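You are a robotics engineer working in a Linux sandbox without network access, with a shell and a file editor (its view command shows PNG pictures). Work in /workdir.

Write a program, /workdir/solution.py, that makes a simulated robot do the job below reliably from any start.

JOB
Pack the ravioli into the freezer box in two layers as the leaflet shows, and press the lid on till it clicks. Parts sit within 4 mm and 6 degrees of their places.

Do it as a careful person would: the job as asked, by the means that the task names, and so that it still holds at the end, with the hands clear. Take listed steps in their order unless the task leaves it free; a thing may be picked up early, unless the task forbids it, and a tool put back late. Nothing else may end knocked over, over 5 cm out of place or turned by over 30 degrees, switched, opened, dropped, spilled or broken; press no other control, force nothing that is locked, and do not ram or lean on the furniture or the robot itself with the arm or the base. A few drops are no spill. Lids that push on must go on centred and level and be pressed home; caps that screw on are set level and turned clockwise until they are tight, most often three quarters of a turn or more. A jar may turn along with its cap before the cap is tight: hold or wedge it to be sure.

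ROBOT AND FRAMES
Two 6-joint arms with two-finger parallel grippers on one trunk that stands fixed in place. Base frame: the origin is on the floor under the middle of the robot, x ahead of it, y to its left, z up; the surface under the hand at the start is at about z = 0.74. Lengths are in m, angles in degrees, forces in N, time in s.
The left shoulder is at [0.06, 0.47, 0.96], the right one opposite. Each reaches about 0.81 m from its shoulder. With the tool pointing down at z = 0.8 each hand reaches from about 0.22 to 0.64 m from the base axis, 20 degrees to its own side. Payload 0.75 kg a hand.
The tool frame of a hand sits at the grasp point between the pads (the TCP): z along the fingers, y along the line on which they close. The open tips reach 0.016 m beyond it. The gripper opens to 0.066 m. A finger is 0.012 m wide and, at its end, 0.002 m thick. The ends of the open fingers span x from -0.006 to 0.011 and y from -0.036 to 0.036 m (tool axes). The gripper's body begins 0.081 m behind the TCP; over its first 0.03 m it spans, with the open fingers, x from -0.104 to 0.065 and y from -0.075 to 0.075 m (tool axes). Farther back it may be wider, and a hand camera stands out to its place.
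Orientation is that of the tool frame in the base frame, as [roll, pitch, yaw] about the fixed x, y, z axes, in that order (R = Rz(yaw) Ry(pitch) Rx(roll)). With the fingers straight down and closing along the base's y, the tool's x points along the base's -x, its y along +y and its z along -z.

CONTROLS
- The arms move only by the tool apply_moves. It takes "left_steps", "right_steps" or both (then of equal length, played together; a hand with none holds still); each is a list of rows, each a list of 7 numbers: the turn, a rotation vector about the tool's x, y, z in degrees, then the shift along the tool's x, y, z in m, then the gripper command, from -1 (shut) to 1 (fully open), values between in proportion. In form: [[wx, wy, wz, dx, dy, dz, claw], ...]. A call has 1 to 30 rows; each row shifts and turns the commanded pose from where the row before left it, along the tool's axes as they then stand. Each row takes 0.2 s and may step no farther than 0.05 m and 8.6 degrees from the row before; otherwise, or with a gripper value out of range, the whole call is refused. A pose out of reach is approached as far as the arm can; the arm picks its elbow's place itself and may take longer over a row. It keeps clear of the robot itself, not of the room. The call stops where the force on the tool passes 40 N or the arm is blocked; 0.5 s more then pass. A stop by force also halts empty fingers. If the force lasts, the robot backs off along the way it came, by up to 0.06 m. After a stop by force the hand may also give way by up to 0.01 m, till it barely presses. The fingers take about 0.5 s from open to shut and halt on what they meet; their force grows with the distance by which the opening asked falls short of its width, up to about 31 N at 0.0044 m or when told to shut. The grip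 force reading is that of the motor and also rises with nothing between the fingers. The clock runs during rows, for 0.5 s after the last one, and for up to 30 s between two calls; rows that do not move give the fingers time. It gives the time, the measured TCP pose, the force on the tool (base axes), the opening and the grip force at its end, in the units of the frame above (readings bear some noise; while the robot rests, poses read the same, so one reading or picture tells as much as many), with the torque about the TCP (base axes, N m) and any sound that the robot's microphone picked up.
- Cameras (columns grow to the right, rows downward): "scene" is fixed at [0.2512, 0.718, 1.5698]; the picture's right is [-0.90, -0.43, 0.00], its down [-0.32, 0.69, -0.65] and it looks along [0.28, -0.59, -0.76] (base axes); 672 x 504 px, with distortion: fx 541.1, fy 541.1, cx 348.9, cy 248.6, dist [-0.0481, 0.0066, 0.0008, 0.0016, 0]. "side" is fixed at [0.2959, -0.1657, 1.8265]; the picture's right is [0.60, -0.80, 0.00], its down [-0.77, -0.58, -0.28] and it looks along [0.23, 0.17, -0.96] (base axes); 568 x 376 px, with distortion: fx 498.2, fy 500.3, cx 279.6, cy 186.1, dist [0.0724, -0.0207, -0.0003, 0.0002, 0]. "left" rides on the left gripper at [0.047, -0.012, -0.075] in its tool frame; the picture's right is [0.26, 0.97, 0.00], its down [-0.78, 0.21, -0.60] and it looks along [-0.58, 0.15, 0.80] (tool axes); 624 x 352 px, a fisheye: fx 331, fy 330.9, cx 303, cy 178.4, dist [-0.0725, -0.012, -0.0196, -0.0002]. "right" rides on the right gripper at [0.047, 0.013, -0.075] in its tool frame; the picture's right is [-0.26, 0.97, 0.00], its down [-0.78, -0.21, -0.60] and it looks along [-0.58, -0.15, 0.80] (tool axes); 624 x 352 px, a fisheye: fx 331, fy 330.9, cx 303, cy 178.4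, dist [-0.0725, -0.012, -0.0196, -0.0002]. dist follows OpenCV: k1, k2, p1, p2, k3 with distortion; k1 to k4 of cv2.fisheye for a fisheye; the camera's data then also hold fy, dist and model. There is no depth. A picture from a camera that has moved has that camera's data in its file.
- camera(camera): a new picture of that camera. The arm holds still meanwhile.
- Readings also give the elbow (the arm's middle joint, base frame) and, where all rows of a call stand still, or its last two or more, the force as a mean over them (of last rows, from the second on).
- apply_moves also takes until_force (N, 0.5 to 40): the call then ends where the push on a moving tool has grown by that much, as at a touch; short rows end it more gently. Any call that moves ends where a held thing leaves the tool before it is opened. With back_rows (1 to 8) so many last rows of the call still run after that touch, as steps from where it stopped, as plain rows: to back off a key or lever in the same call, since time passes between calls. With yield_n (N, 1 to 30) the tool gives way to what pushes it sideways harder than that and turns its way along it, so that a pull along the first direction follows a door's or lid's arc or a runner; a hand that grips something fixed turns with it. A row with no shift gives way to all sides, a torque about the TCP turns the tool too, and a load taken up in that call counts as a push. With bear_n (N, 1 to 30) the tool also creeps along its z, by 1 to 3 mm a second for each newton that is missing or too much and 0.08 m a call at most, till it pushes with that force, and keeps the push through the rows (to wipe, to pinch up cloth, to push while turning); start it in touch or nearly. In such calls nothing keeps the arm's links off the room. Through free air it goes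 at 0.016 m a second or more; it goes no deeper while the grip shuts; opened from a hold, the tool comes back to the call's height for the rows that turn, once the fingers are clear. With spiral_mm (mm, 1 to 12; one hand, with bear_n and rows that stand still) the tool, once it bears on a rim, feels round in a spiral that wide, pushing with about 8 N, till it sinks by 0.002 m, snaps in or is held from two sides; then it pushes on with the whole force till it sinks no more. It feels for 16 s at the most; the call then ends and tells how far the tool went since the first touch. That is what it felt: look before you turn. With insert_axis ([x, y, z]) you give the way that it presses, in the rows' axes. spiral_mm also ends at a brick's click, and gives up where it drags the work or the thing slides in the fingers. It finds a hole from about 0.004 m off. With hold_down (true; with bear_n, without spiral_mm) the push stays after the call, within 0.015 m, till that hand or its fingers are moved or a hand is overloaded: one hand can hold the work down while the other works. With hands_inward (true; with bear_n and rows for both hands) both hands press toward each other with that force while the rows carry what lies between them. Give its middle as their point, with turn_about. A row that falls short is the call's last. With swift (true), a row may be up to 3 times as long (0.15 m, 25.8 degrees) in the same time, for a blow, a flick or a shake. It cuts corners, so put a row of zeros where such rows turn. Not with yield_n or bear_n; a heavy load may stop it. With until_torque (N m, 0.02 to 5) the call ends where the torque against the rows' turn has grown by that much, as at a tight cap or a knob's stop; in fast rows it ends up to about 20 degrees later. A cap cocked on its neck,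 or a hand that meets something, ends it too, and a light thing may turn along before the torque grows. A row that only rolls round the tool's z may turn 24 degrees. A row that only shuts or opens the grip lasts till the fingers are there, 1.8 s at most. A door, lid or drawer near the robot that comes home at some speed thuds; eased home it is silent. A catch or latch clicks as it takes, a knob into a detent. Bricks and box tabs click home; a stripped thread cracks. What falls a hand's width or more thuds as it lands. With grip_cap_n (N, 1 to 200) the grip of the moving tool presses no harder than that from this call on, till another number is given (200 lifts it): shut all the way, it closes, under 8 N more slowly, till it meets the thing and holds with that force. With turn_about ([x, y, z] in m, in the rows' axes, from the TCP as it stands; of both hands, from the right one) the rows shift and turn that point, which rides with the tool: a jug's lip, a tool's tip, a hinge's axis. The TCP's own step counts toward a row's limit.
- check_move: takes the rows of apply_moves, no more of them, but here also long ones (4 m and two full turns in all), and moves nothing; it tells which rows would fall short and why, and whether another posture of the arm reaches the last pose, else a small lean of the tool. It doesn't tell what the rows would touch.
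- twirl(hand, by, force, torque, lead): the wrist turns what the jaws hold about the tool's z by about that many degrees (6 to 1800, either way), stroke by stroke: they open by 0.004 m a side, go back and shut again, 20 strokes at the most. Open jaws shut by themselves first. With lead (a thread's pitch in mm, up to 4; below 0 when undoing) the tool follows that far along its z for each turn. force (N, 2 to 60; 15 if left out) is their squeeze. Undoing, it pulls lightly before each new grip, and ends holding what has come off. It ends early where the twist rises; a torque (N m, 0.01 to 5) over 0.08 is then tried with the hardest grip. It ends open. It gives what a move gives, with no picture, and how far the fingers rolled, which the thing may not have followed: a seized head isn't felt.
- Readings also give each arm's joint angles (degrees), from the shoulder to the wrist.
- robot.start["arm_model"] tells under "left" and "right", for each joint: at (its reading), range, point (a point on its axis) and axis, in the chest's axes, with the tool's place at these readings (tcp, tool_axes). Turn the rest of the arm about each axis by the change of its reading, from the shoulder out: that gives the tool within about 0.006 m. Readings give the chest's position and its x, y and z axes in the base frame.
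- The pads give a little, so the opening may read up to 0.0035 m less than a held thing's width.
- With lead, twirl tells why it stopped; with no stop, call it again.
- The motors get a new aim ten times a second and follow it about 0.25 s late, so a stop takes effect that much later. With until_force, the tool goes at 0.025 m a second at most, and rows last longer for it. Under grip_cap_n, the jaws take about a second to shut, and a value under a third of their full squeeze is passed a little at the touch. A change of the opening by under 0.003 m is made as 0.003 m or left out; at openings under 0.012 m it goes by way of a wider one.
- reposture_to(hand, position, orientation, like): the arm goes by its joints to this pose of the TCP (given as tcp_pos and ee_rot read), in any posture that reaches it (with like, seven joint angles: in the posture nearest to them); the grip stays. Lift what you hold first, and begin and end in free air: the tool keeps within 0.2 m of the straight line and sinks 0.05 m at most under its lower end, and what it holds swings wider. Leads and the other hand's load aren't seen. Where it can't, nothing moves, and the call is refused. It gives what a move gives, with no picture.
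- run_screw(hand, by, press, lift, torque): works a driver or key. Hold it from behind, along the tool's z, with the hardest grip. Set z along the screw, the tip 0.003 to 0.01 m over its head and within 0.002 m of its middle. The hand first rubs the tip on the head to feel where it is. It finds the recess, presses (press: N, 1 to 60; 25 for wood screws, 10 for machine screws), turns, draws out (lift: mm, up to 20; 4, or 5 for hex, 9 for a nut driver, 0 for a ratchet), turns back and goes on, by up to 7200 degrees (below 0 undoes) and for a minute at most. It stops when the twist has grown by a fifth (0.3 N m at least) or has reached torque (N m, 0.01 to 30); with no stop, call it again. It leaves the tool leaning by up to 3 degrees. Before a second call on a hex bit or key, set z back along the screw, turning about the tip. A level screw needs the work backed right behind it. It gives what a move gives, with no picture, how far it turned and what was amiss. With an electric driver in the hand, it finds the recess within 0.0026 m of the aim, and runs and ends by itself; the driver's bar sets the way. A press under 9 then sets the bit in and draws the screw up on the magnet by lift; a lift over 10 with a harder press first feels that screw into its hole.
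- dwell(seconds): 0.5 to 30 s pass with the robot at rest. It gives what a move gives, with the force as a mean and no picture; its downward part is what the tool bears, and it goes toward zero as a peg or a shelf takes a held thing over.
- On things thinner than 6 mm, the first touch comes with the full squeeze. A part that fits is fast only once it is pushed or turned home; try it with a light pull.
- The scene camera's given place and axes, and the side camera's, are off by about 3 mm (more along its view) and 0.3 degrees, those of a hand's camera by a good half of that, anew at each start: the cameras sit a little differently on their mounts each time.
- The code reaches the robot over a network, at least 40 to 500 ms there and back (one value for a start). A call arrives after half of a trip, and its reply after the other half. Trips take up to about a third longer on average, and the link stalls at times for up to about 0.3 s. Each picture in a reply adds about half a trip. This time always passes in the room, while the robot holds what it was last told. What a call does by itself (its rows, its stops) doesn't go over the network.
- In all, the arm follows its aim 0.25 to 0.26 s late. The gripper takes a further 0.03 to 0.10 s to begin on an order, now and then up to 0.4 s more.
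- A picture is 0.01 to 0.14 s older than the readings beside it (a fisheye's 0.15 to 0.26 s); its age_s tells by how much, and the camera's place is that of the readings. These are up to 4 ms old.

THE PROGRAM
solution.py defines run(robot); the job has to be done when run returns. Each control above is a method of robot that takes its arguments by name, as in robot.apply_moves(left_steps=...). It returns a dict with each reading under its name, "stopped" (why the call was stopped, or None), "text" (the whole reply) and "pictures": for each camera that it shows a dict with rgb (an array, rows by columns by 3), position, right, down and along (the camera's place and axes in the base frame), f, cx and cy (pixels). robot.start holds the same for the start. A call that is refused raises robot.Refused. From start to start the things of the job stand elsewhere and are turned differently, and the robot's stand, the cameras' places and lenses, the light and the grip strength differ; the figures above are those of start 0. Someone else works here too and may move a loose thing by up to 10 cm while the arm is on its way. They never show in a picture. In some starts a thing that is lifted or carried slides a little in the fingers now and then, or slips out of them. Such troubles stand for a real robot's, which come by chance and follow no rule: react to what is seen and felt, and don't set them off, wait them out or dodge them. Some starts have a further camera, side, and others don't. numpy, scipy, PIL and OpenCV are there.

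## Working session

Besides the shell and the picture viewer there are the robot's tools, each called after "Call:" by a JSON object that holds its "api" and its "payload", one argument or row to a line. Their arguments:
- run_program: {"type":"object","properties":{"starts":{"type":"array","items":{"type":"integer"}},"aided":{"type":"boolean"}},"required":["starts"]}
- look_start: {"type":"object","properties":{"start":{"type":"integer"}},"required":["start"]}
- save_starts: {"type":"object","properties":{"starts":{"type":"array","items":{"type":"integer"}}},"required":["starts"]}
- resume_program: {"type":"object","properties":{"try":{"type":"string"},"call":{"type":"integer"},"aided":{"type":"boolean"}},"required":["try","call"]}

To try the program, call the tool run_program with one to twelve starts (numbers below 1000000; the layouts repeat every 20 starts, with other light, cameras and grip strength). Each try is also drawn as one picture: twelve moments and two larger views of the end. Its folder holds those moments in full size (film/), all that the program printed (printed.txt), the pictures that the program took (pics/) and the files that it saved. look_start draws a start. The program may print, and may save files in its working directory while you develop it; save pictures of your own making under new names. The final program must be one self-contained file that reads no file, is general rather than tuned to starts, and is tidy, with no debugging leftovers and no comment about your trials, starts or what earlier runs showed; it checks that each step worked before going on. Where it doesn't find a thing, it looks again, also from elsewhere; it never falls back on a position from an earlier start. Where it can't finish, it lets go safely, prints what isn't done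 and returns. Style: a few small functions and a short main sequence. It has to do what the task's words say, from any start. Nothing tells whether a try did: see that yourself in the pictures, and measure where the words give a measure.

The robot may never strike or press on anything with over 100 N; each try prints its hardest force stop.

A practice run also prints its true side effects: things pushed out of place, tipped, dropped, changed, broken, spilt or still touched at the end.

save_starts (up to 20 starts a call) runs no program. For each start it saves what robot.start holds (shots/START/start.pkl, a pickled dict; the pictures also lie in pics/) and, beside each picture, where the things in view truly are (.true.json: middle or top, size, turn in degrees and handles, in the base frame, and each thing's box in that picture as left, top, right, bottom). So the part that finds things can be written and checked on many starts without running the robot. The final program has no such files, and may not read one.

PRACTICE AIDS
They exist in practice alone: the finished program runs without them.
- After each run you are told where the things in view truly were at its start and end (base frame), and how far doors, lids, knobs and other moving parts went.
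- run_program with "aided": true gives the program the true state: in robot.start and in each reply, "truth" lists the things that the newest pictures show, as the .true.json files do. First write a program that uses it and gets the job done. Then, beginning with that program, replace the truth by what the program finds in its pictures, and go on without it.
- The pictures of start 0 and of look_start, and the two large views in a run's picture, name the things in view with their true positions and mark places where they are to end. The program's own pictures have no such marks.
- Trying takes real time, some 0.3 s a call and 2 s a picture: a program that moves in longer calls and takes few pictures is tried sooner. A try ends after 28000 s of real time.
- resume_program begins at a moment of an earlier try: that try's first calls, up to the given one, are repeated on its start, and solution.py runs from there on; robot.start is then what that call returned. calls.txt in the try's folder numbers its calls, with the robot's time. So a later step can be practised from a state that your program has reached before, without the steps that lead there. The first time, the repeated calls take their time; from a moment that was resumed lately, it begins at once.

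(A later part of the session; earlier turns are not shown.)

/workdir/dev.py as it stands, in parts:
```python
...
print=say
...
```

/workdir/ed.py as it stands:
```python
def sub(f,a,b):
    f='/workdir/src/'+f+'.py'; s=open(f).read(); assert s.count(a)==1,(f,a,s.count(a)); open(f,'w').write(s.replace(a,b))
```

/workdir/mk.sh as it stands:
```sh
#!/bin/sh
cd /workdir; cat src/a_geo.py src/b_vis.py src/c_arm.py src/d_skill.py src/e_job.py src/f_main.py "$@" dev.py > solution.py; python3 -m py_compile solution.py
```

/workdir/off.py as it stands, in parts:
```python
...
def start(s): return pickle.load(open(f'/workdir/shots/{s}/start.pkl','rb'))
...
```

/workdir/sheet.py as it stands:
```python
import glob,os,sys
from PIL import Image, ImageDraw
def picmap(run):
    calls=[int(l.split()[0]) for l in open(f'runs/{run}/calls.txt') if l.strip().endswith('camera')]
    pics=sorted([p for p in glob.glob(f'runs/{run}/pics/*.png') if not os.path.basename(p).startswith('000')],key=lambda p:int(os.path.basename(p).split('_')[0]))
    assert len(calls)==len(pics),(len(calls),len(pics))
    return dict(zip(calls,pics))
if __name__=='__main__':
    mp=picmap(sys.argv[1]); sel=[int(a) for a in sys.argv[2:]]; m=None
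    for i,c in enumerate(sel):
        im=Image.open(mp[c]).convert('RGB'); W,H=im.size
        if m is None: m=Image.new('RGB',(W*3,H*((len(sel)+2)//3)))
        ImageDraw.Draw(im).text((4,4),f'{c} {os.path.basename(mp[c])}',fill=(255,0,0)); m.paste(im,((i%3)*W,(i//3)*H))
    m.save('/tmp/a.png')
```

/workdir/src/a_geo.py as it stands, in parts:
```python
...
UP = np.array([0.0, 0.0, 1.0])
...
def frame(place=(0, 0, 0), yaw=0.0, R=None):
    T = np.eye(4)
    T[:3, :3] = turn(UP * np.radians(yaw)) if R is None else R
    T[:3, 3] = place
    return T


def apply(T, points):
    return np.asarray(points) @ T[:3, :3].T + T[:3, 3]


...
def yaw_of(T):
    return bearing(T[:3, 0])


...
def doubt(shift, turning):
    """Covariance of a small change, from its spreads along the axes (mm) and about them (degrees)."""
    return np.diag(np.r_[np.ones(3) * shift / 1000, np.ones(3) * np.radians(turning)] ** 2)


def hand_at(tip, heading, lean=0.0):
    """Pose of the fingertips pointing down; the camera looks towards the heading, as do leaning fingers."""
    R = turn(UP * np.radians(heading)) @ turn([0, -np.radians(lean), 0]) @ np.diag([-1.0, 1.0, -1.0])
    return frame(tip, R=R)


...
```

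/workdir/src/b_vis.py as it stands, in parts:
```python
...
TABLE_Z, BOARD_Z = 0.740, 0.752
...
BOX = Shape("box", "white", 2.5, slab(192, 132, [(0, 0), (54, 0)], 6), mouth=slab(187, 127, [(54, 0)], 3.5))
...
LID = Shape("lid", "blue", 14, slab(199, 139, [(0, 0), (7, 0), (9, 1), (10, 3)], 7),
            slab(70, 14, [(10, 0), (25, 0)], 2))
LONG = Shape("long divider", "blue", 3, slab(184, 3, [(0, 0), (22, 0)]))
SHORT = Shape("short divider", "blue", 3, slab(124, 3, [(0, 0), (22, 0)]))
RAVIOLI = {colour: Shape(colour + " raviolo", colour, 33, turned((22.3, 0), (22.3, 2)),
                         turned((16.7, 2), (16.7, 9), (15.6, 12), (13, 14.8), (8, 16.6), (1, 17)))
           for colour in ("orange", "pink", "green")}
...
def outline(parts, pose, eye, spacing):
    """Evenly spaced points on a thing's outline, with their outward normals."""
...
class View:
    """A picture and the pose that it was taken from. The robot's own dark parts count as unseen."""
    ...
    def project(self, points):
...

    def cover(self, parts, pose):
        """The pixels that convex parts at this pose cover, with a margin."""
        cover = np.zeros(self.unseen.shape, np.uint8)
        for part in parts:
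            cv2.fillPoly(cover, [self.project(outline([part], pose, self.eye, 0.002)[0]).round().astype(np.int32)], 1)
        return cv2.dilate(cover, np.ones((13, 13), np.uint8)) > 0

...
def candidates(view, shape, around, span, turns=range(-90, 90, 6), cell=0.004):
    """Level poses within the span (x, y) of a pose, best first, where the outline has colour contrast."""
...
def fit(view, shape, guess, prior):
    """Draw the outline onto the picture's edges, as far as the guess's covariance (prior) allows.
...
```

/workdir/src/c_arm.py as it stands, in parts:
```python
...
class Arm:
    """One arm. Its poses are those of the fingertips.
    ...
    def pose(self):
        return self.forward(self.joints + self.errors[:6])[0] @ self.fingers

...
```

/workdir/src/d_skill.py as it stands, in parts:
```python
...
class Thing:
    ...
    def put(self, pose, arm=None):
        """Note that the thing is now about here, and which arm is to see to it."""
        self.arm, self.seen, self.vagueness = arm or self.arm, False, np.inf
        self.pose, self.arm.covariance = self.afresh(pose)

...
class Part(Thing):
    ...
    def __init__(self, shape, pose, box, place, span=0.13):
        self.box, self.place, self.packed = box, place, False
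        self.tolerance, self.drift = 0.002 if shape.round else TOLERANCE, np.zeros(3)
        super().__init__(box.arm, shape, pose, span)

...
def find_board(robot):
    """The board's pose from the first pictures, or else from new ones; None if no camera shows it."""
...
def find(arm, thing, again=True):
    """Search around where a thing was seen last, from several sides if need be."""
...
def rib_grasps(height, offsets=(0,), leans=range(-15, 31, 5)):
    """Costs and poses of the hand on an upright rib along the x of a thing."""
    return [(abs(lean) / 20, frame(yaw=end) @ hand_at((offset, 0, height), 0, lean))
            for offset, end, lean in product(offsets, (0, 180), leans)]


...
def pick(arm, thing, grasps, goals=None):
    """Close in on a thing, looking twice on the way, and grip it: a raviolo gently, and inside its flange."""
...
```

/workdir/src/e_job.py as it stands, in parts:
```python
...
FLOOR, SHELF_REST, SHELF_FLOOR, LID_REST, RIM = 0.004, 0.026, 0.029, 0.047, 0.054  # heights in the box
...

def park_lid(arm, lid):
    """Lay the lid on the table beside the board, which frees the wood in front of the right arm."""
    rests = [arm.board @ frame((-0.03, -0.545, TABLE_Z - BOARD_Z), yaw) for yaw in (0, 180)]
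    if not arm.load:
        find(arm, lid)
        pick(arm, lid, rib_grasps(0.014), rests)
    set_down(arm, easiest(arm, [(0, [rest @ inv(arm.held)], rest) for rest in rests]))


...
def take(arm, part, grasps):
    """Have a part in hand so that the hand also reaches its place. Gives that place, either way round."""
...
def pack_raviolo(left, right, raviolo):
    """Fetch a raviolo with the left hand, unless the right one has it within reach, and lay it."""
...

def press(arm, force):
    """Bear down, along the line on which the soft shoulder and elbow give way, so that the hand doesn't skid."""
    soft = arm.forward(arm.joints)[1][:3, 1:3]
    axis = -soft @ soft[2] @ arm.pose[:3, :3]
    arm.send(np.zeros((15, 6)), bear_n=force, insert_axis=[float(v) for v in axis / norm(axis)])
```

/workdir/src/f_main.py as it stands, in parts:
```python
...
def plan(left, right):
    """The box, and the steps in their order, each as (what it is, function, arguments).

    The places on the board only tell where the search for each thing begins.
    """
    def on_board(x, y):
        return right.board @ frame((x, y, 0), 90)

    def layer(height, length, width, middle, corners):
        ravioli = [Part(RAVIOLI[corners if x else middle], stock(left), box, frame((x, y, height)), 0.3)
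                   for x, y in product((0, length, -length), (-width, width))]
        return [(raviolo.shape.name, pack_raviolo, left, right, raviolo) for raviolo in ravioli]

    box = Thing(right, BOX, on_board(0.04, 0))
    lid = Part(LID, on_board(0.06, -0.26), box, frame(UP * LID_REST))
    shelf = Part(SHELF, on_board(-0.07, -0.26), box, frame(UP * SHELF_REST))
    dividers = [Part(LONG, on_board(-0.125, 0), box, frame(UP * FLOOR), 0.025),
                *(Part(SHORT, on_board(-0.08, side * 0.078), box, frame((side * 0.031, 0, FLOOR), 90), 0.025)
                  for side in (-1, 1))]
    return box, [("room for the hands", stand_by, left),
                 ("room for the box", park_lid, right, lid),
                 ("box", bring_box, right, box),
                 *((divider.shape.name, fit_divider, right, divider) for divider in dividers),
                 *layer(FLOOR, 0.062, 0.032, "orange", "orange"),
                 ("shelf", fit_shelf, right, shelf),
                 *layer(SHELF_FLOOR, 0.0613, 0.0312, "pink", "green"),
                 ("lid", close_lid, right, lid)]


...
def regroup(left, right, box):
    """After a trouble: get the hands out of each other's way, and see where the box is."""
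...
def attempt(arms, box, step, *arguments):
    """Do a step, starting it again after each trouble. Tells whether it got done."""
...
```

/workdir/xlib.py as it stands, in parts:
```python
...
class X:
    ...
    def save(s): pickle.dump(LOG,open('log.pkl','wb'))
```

View /tmp/a.png

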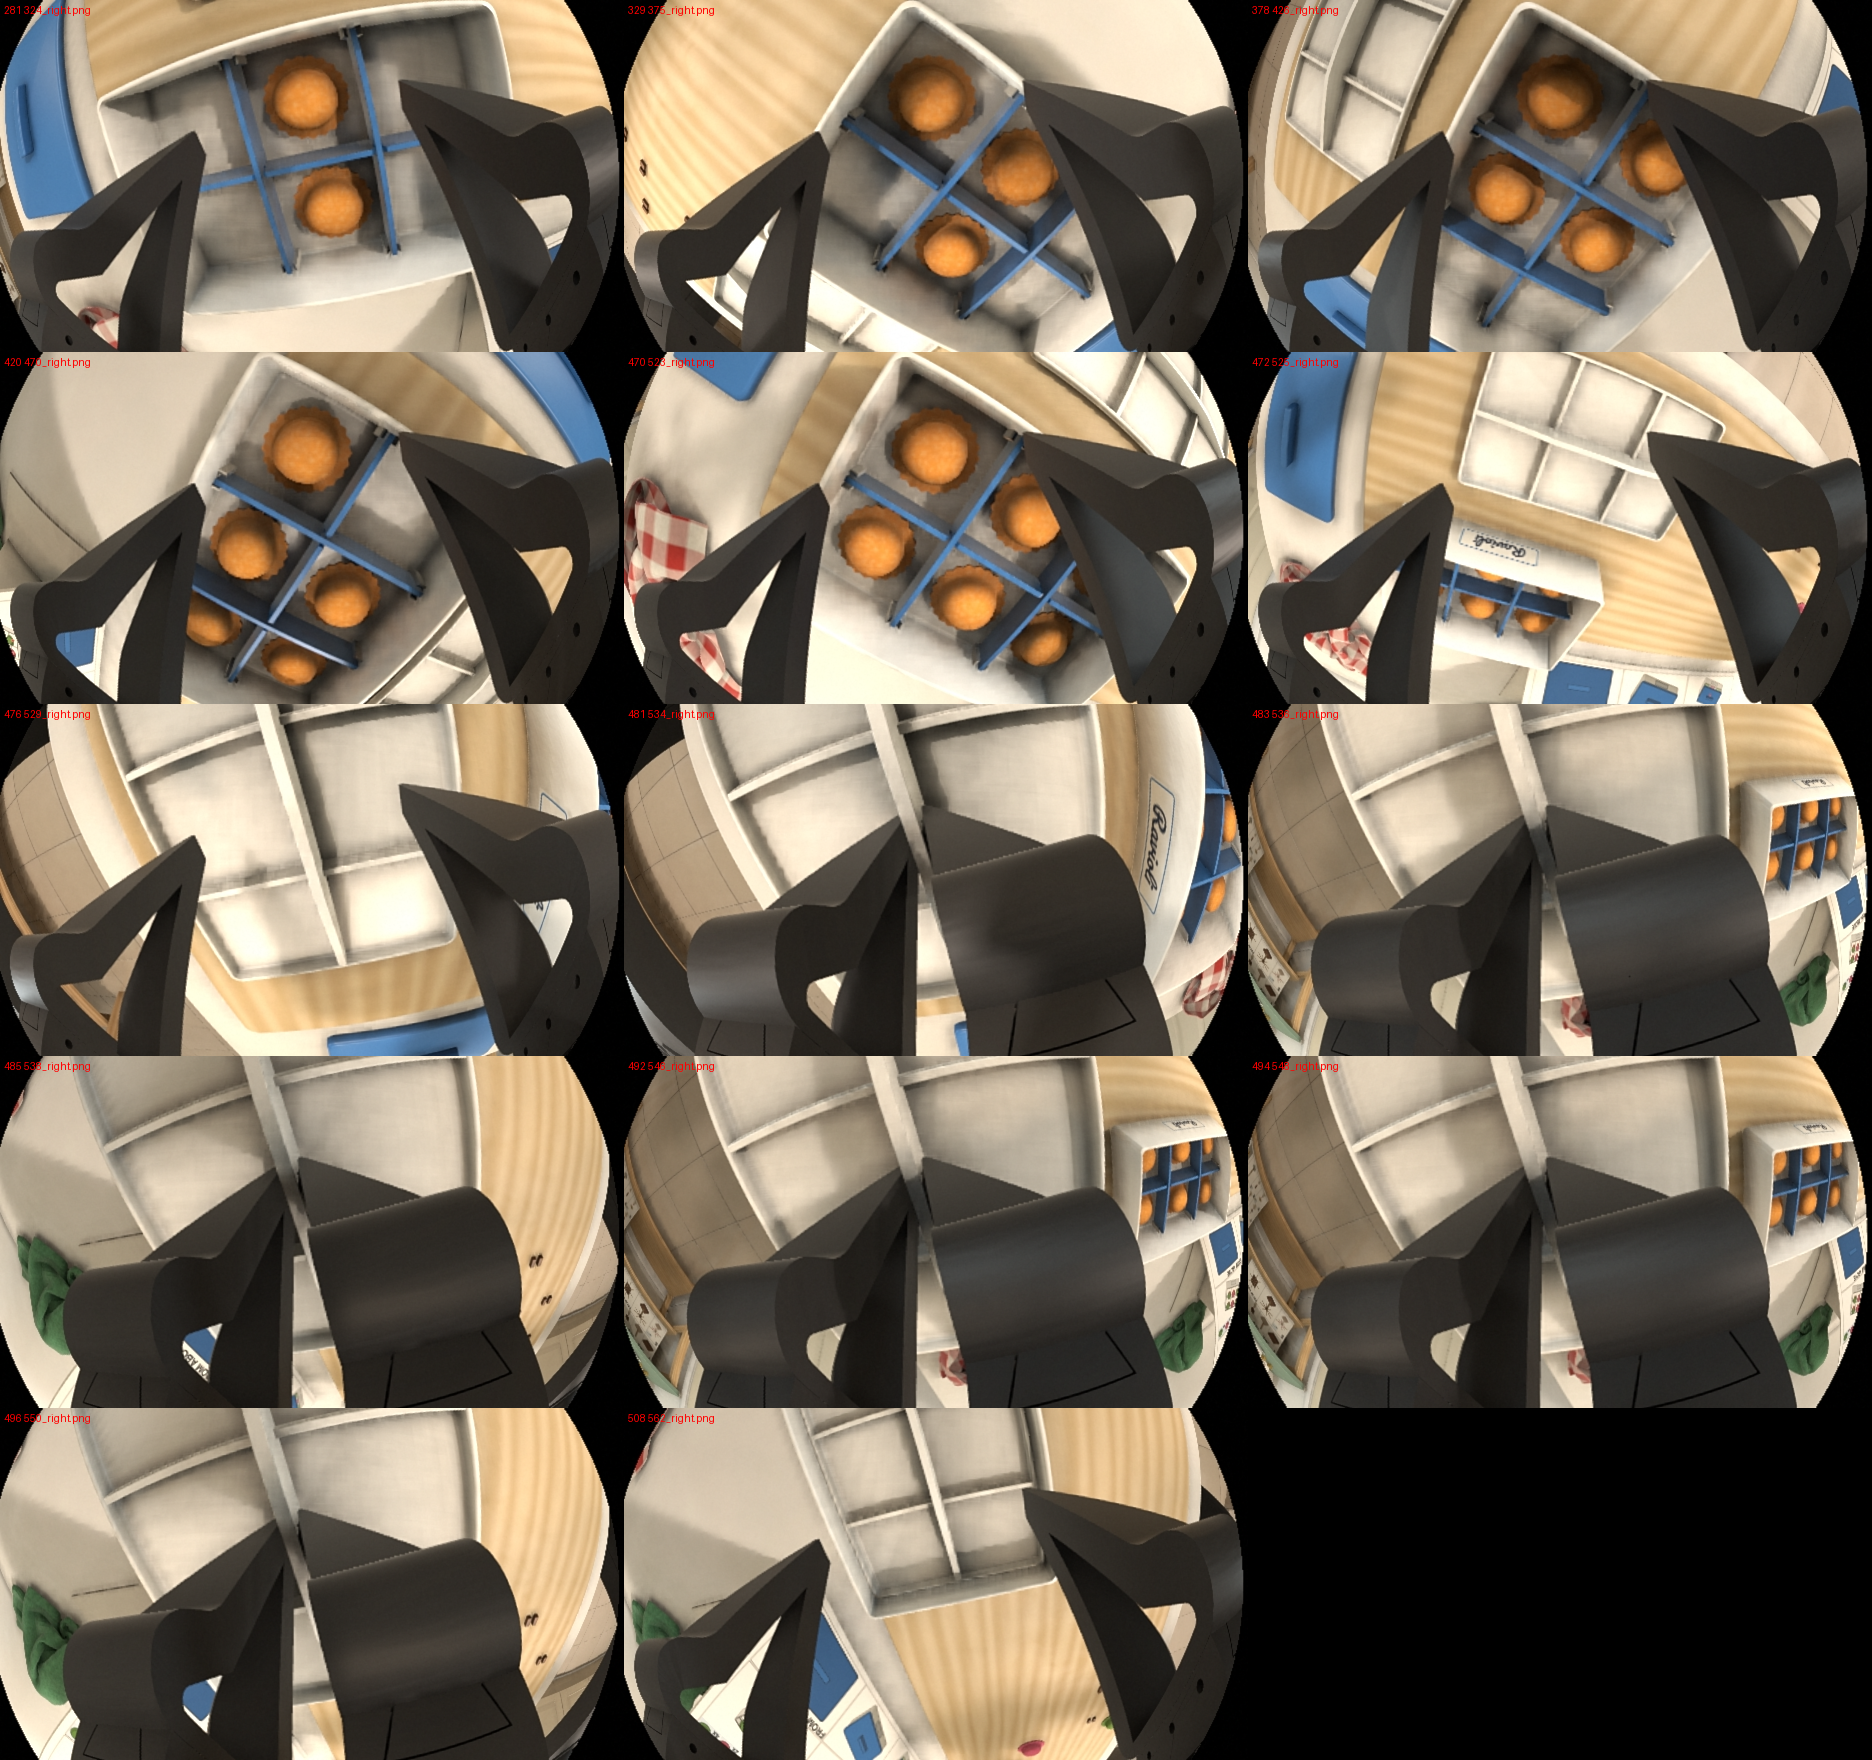

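```bash
cd /workdir && cat > solution.py <<'E'
import numpy as np
from scipy.spatial.transform import Rotation as Ro
def tell(robot,tag,r):
    print('==',tag,r['right_tcp_pos'],r['right_ee_rot'],r['right_force'],r.get('stopped'))
    T=robot.camera(camera='right')['truth']+robot.camera(camera='scene')['truth']; seen=set()
    B=[t for t in T if t['name']=='freezer box'][0]; c=np.array(B['centre']); out=[]
    for t in T:
        k=(t['name'],tuple(t['centre']))
        if k in seen: continue
        seen.add(k); d=((np.array(t['centre'])-c)*1000).round().astype(int)
        if t['name'] in('freezer box','box shelf'): print('  ',t['name'],t['centre'],d,t['yaw'],'tilt',t['tilt'],t['foot_top_z'])
        elif 'orange' in t['name']: out.append(f'{d[0]},{d[1]},{d[2]}')
    print('   orange',sorted(out))
def go(robot,r,dz,n,**o):
    R=Ro.from_euler('xyz',r['right_ee_rot'],degrees=True).as_matrix()
    return robot.apply_moves(right_steps=[[0,0,0,*map(float,R.T@[0,0,dz]),-1]]*n,**o)
def run(robot):
    r=robot.start; tell(robot,'start',r)
    r=go(robot,r,-0.004,3,until_force=12); tell(robot,'down',r)
    r=go(robot,r,0.01,2); tell(robot,'up',r)
    r=go(robot,r,0.01,3); tell(robot,'up',r)
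E
```

```text
(no output)
```

Call:
{"api": "resume_program", "payload": {
  "try": "037_start238",
  "call": 488,
  "aided": true
}}

```text
start 238: the program ran to its end; ended at 914 s after 11 calls; force stops 0; side effects: fb shelf is still touched; picture: runs/038_start238/film.png
truly, at the start (base frame, m): freezer box middle [0.503, 0.071, 0.779], turned -98.0 degrees; long divider middle [0.35, 0.05, 0.763], turned -90.0 degrees; short divider middle [0.395, 0.128, 0.763], turned -90.0 degrees; short divider middle [0.395, -0.028, 0.763], turned -90.0 degrees; box shelf middle [0.397, -0.21, 0.765], turned -88.0 degrees; orange raviolo middle [0.35, 0.443, 0.761], turned 90.0 degrees; orange raviolo middle [0.484, 0.499, 0.757], turned 106.0 degrees; orange raviolo middle [0.594, 0.542, 0.749], turned 7.0 degrees; orange raviolo middle [0.566, 0.228, 0.761], turned -178.0 degrees; orange raviolo middle [0.301, 0.314, 0.756], turned 78.0 degrees; orange raviolo middle [0.673, 0.506, 0.749], turned -163.0 degrees; green raviolo middle [0.521, 0.314, 0.761], turned 112.0 degrees; pink raviolo middle [0.494, 0.22, 0.761], turned -166.0 degrees; green raviolo middle [0.62, 0.309, 0.761], turned 126.0 degrees; green raviolo middle [0.346, 0.201, 0.761], turned -1.0 degrees; pink raviolo middle [0.418, 0.478, 0.761], turned -5.0 degrees
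truly, at the end (base frame, m): freezer box middle [0.56, -0.251, 0.779], turned -88.0 degrees; long divider middle [0.56, -0.251, 0.767], turned -88.0 degrees; short divider middle [0.558, -0.22, 0.767], turned -178.0 degrees; short divider middle [0.561, -0.282, 0.767], turned -178.0 degrees; box shelf middle [0.561, -0.253, 0.831], turned 91.0 degrees; orange raviolo middle [0.594, -0.186, 0.765], turned 37.0 degrees; orange raviolo middle [0.593, -0.249, 0.765], turned 11.0 degrees; orange raviolo middle [0.523, -0.19, 0.765], turned -23.0 degrees; orange raviolo middle [0.593, -0.313, 0.765], turned 119.0 degrees; orange raviolo middle [0.529, -0.314, 0.765], turned -107.0 degrees; orange raviolo middle [0.527, -0.252, 0.765], turned -123.0 degrees; green raviolo middle [0.521, 0.314, 0.761], turned 112.0 degrees; pink raviolo middle [0.494, 0.22, 0.761], turned -166.0 degrees; green raviolo middle [0.62, 0.309, 0.761], turned 126.0 degrees; green raviolo middle [0.346, 0.201, 0.761], turned 0.0 degrees; pink raviolo middle [0.418, 0.478, 0.761], turned -4.0 degrees
== start [0.5655, -0.2431, 0.8278] [-175.9, -2.3, -83.2] [-5.5, -1.5, 3.1] None
   freezer box [0.559, -0.251, 0.779] [0 0 0] -88.0 tilt 0 [0.752, 0.806]
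   box shelf [0.566, -0.251, 0.815] [ 7  0 36] 91.0 tilt 4 [0.799, 0.832]
   orange ['-30,-63,-14', '-31,-63,-14', '-33,-1,-14', '-38,61,-14', '33,-61,-14', '33,3,-14', '34,65,-14']
== down [0.5675, -0.2424, 0.8196] [-175.5, -2.3, -83.5] [-2.5, -1.1, 5.3] None
   freezer box [0.561, -0.25, 0.779] [0 0 0] -88.0 tilt 0 [0.752, 0.806]
   box shelf [0.568, -0.25, 0.808] [ 7  0 29] 91.0 tilt 12 [0.782, 0.833]
   orange ['-31,-63,-14', '-34,-2,-14', '-38,61,-14', '32,-62,-14', '32,2,-14', '33,65,-14']
== up [0.5627, -0.2439, 0.8205] [-177.0, -2.7, -83.1] [0.1, 1.0, 0.4] None
   freezer box [0.56, -0.25, 0.779] [0 0 0] -88.0 tilt 0 [0.752, 0.806]
   box shelf [0.563, -0.252, 0.809] [ 3 -2 30] 92.0 tilt 9 [0.787, 0.832]
   orange ['-30,-64,-14', '-33,-2,-14', '-37,60,-14', '33,-62,-14', '33,2,-14', '34,65,-14']
== up [0.5616, -0.2457, 0.8424] [-178.2, -3.1, -83.4] [0.7, 0.9, -3.5] None
   freezer box [0.56, -0.251, 0.779] [0 0 0] -88.0 tilt 0 [0.752, 0.806]
   box shelf [0.561, -0.253, 0.831] [ 1 -2 52] 91.0 tilt 1 [0.816, 0.845]
   orange ['-31,-63,-14', '-33,-1,-14', '-37,61,-14', '33,-62,-14', '33,2,-14', '34,65,-14']
```

```bash
cd /workdir && cp solution.py probe238.py && cp old/final_037.py solution.py
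```

```text
(no output)
```

```bash
cd /workdir && cat > t65.py <<'E'
import json,sys,numpy as np,cv2
from PIL import Image, ImageDraw
from sheet import picmap
from solution import *
def load(p):
    j=json.load(open(p.replace('.png','.json'))); j['rgb']=np.array(Image.open(p).convert('RGB')); return j
mp=picmap('037_start238'); tiles=[]
for c in [281,329,378,420,470]:
    pic=load(mp[c]); v=View(pic)
    g=frame((0.559,-0.251,0.752),92)
    fs=[fit(v,BOX,x,doubt((12,12,6),(3,3,4))) for x in [g,*islice(candidates(v,BOX,g,(0.04,0.04),range(-8,9,4)),5)]]
    best=max(fs,key=lambda f:f.share); best=fit(v,BOX,best.pose,doubt((5,5,4),(2,2,2))); b=best.pose
    print(c,'box',round(best.share,2),(b[:3,3]*1000).round(1),np.degrees(np.cross(UP,b[:3,2]))[:2].round(1),round(yaw_of(b),1),'sd',(np.sqrt(np.diag(best.doubt))*[1e3,1e3,1e3,57,57,57]).round(1))
    im=Image.fromarray(pic['rgb']).resize((1248,704),Image.LANCZOS); d=ImageDraw.Draw(im)
    def dots(P,col):
        for p in (v.project(P)+.5)*2: d.ellipse((p[0]-1,p[1]-1,p[0]+1,p[1]+1),fill=col)
    dots(outline(BOX.parts,b,v.eye,0.003)[0],(255,0,0)); dots(outline([BOX.mouth],b,v.eye,0.003)[0],(255,0,255))
    for sh,pl in ((LONG,frame(UP*0.004)),(SHORT,frame((0.031,0,0.004),90)),(SHORT,frame((-0.031,0,0.004),90))): dots(outline(sh.parts,b@pl,v.eye,0.003)[0],(255,255,0))
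    for x,y in product((0,0.062,-0.062),(-0.032,0.032)):
        f=fit(v,RAVIOLI['orange'],b@frame((x,y,0.004)),doubt((4,4,0.3),(0.3,0.3,5)))
        if f.share>0.45: print('    ',x,y,round(f.share,2),((apply(inv(b),f.pose[:3,3])-(x,y,0.004))*1000).round(1)); dots(outline(RAVIOLI['orange'].parts,f.pose,v.eye,0.003)[0],(0,255,255))
    if c in(329,378): tiles.append(im)
M=Image.new('RGB',(1248,1408))
for i,t in enumerate(tiles): M.paste(t,(0,704*i))
M.save('/tmp/a.png')
E
python3 t65.py
```

```text
281 box 0.81 [ 571.5 -246.5  749.7] [-1.  -2.9] 94.1 sd [0.4 0.6 0.5 0.6 0.6 0.3]
     0 -0.032 0.87 [ 1.3 -0.6 -0. ]
     0 0.032 0.63 [ 0.5 -0.3 -0. ]
329 box 0.54 [ 575.9 -248.7  752.3] [-3.1 -2.9] 95.2 sd [0.9 0.5 1.1 0.9 1.5 0.6]
     0 -0.032 0.66 [-0.  -0.4 -0.1]
     0 0.032 0.8 [ 0.2  0.2 -0. ]
     0.062 -0.032 0.61 [ 1.8 -0.7  0.1]
378 box 0.64 [ 573.1 -245.   751.9] [-0.6 -1.1] 94.6 sd [0.8 0.7 0.8 0.7 1.5 0.5]
     0 -0.032 0.75 [-1.2 -1.5 -0.1]
     0 0.032 0.63 [-0.7 -0.5 -0.1]
     0.062 -0.032 0.8 [ 1.  -1.7 -0. ]
     0.062 0.032 0.47 [ 1.5 -0.3  0. ]
420 box 0.64 [ 567.7 -246.4  751.3] [-1.7 -1.3] 96.6 sd [0.7 0.6 0.7 0.6 1.7 0.6]
     0 -0.032 0.82 [ 2.8 -0.2  0.1]
     0 0.032 0.78 [1.4 0.2 0. ]
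     -0.062 -0.032 0.79 [-0.7  1.  -0. ]
470 box 0.61 [ 566.8 -245.4  750.4] [-1.  -2.7] 96.0 sd [0.8 0.4 0.7 0.8 0.9 0.3]
     0 -0.032 0.9 [ 1.9 -0.7 -0. ]
     0 0.032 0.65 [ 1.2 -0.5 -0. ]
     0.062 -0.032 0.57 [ 5.  -1.4  0.1]
     -0.062 -0.032 0.82 [-1.1  0.5 -0.1]
     -0.062 0.032 0.71 [ 0.1  0.  -0. ]
```

View /tmp/a.png

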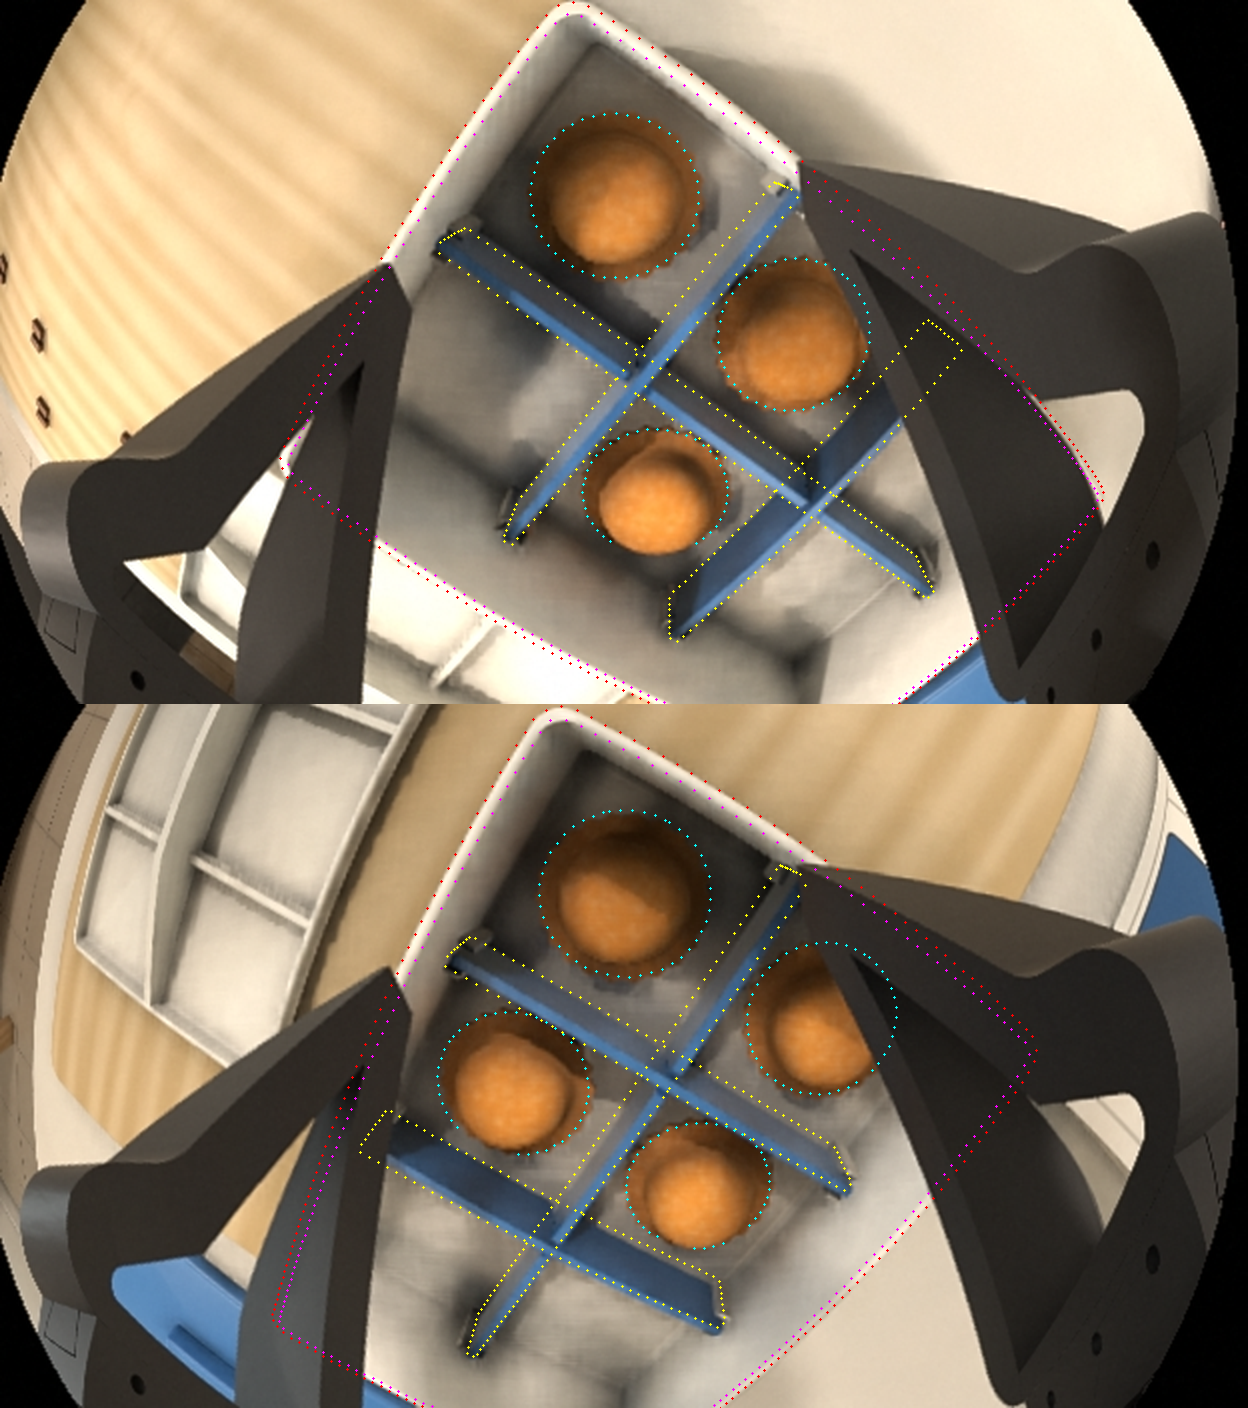

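```bash
cd /workdir && python3 - <<'E'
from PIL import Image, ImageDraw
from sheet import picmap
mp=picmap('037_start238')
sel=[(407,None),(413,None),(420,(150,170,400,352)),(470,(330,170,580,352)),(472,(170,160,420,342)),(481,(474,60,624,260)),(483,(474,60,624,200)),(492,(474,50,624,190)),(494,(474,50,624,190))]
M=Image.new('RGB',(640*3,480*3))
for i,(c,b) in enumerate(sel):
    im=Image.open(mp[c]).convert('RGB'); im=im.crop(b) if b else im
    k=min(640/im.width,480/im.height); im=im.resize((int(im.width*k),int(im.height*k)),Image.LANCZOS)
    ImageDraw.Draw(im).text((4,4),str(c),fill=(255,0,0)); M.paste(im,((i%3)*640,(i//3)*480))
M.save('/tmp/a.png')
E
```

```text
(no output)
```

View /tmp/a.png

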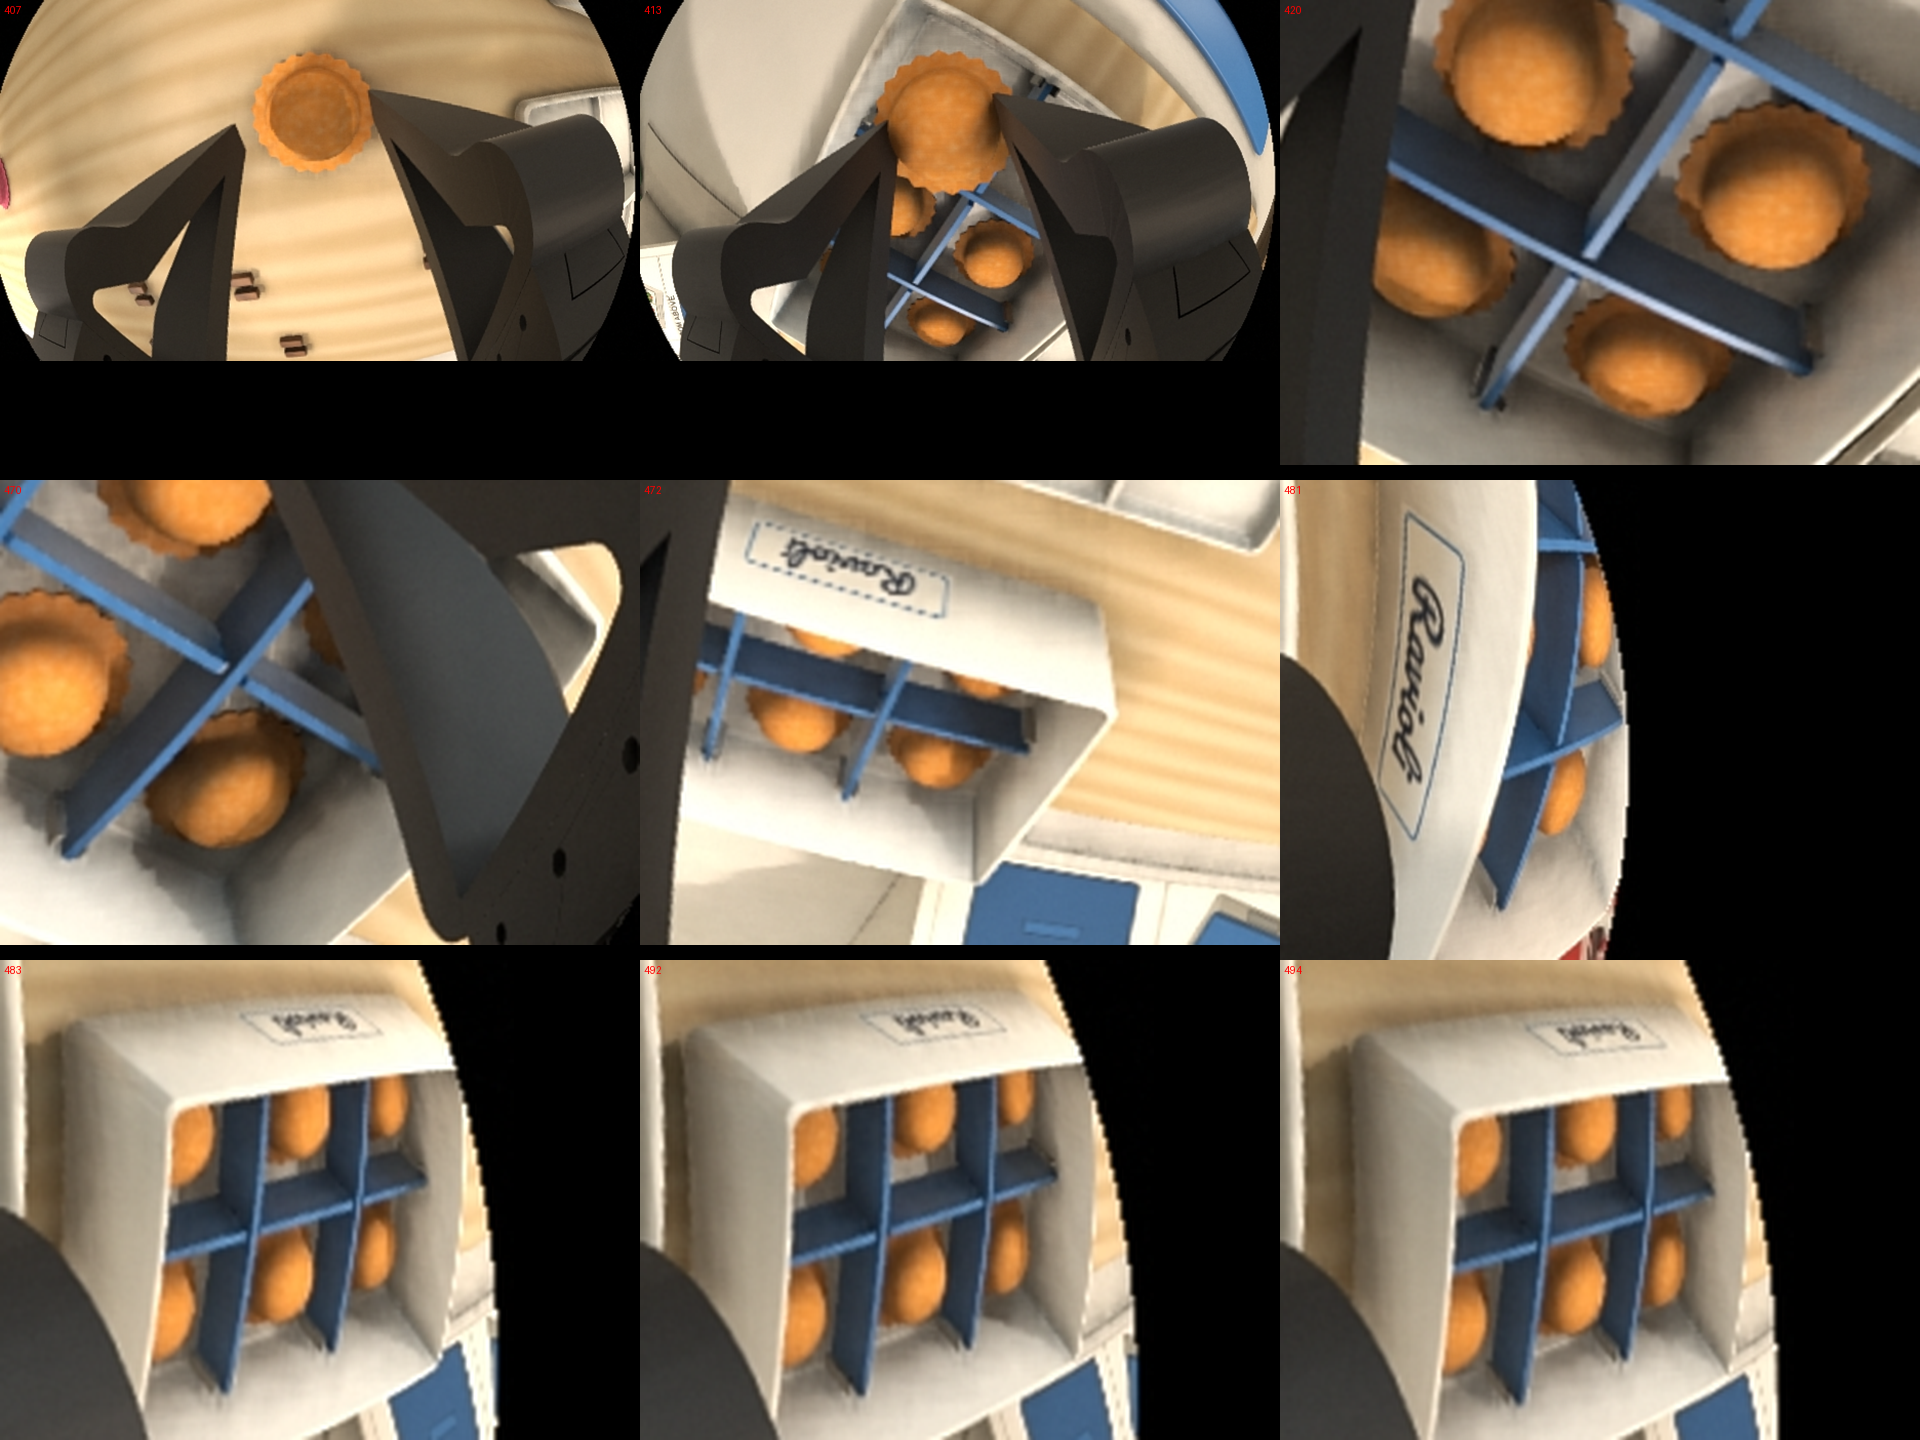

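```bash
cd /workdir && python3 - <<'E'
from ed import sub
sub('d_skill','''        self.box, self.place, self.packed = box, place, False
''','''        self.box, self.place, self.packed, self.jolted = box, place, False, False
''')
sub('e_job','''def park_lid(arm, lid):
    """Lay the lid on the table beside the board, which frees the wood in front of the right arm."""
    rests = [arm.board @ frame((-0.03, -0.545, TABLE_Z - BOARD_Z), yaw) for yaw in (0, 180)]
    if not arm.load:
        find(arm, lid)
        pick(arm, lid, rib_grasps(0.014), rests)
''','''def park(arm, part):
    """Lay the lid on the table beside the board, or the shelf at the board's front, out of the box's way."""
    spot = frame((-0.03, -0.545, TABLE_Z - BOARD_Z)) if part.shape is LID else frame((-0.095, -0.295, 0), 90)
    rests = [arm.board @ spot @ frame(yaw=yaw) for yaw in (0, 180)]
    if not arm.load:
        find(arm, part)
        pick(arm, part, rib_grasps(0.014), rests)
''')
sub('e_job','''def press(arm, force):''','''def cover(left, right, ravioli, fit_part, part):
    """Fit the shelf or the lid over a layer. A miss may have jolted the layer, so that is then checked first."""
    if right.load is part:
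        for raviolo in ravioli:
            raviolo.put(part.box.pose @ raviolo.place)
            raviolo.jolted = True
        park(right, part)
    for raviolo in ravioli:
        if raviolo.jolted:
            pack_raviolo(left, right, raviolo)
            raviolo.jolted = False
    fit_part(right, part)


def press(arm, force):''')
sub('f_main','''    def layer(height, length, width, middle, corners):''','''    def layer(height, length, width, middle, corners, fit_part, part):''')
sub('f_main','''        return [(raviolo.shape.name, pack_raviolo, left, right, raviolo) for raviolo in ravioli]
''','''        return [*((raviolo.shape.name, pack_raviolo, left, right, raviolo) for raviolo in ravioli),
                (part.shape.name, cover, left, right, ravioli, fit_part, part)]
''')
sub('f_main','park_lid, right','park, right')
sub('f_main','''                 *layer(FLOOR, 0.062, 0.032, "orange", "orange"),
                 ("shelf", fit_shelf, right, shelf),
                 *layer(SHELF_FLOOR, 0.0613, 0.0312, "pink", "green"),
                 ("lid", close_lid, right, lid)]''','''                 *layer(FLOOR, 0.062, 0.032, "orange", "orange", fit_shelf, shelf),
                 *layer(SHELF_FLOOR, 0.0613, 0.0312, "pink", "green", close_lid, lid)]''')
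# keep cover() last among the steps, after press()
s=open('src/e_job.py').read(); a=s.index('def cover('); b=s.index('def press(')
c=s[a:b]; s=s[:a]+s[b:]; s=s.rstrip('\n')+'\n\n\n'+c; open('src/e_job.py','w').write(s)
E
tail -32 src/e_job.py; head -5 src/f_main.py
cat > e7.py <<'E'
def wanted(name): return True
def run(robot):
    import pickle
    now=robot.start; robot.start=pickle.load(open('/workdir/shots/238/start.pkl','rb'))
    board=find_board(robot); arms=left,right=Arm(robot,'left',board),Arm(robot,'right',board)
    for a in arms: a.take(now)
    box,steps=plan(*arms); box.put(frame((0.565,-0.25,BOARD_Z),92))
    step=[s for s in steps if s[0]=='shelf'][0]; ravioli,shelf=step[4],step[6]
    for r in ravioli: r.put(box.pose@r.place,right); r.span=0.06
    right.claw=-1; right.load=shelf; right.held=inv(hand_at((0,0,0.011),0,0))
    regroup(left,right,box)
    print(attempt(arms,box,*step[1:]))
E
./mk.sh e7.py
```

```text
    goal = nestle(arm, lid.box.pose @ place, -1, 0.0055) @ inv(arm.held)
    arm.move(raised(goal, -0.002), speed=0.02, until_force=6)
    for force in (17, 21, 26):
        if "snap" not in arm.heard:
            press(arm, force)
    press(arm, 2)
    if "snap" not in arm.heard:
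        raise Trouble("the lid did not click")
    let_go(arm, 0.02, 0.1)


def press(arm, force):
    """Bear down, along the line on which the soft shoulder and elbow give way, so that the hand doesn't skid."""
    soft = arm.forward(arm.joints)[1][:3, 1:3]
    axis = -soft @ soft[2] @ arm.pose[:3, :3]
    arm.send(np.zeros((15, 6)), bear_n=force, insert_axis=[float(v) for v in axis / norm(axis)])


def cover(left, right, ravioli, fit_part, part):
    """Fit the shelf or the lid over a layer. A miss may have jolted the layer, so that is then checked first."""
    if right.load is part:
        for raviolo in ravioli:
            raviolo.put(part.box.pose @ raviolo.place)
            raviolo.jolted = True
        park(right, part)
    for raviolo in ravioli:
        if raviolo.jolted:
            pack_raviolo(left, right, raviolo)
            raviolo.jolted = False
    fit_part(right, part)


# ---------------------------------------------------------------- the job

ATTEMPTS = 8  # at each step
```

Call:
{"api": "save_starts", "payload": {
  "starts": [238]
}}

```text
shots/238: start.pkl, pics/000_scene.true.json, pics/000_right.true.json, pics/000_left.true.json, pics/000_side.true.json
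```

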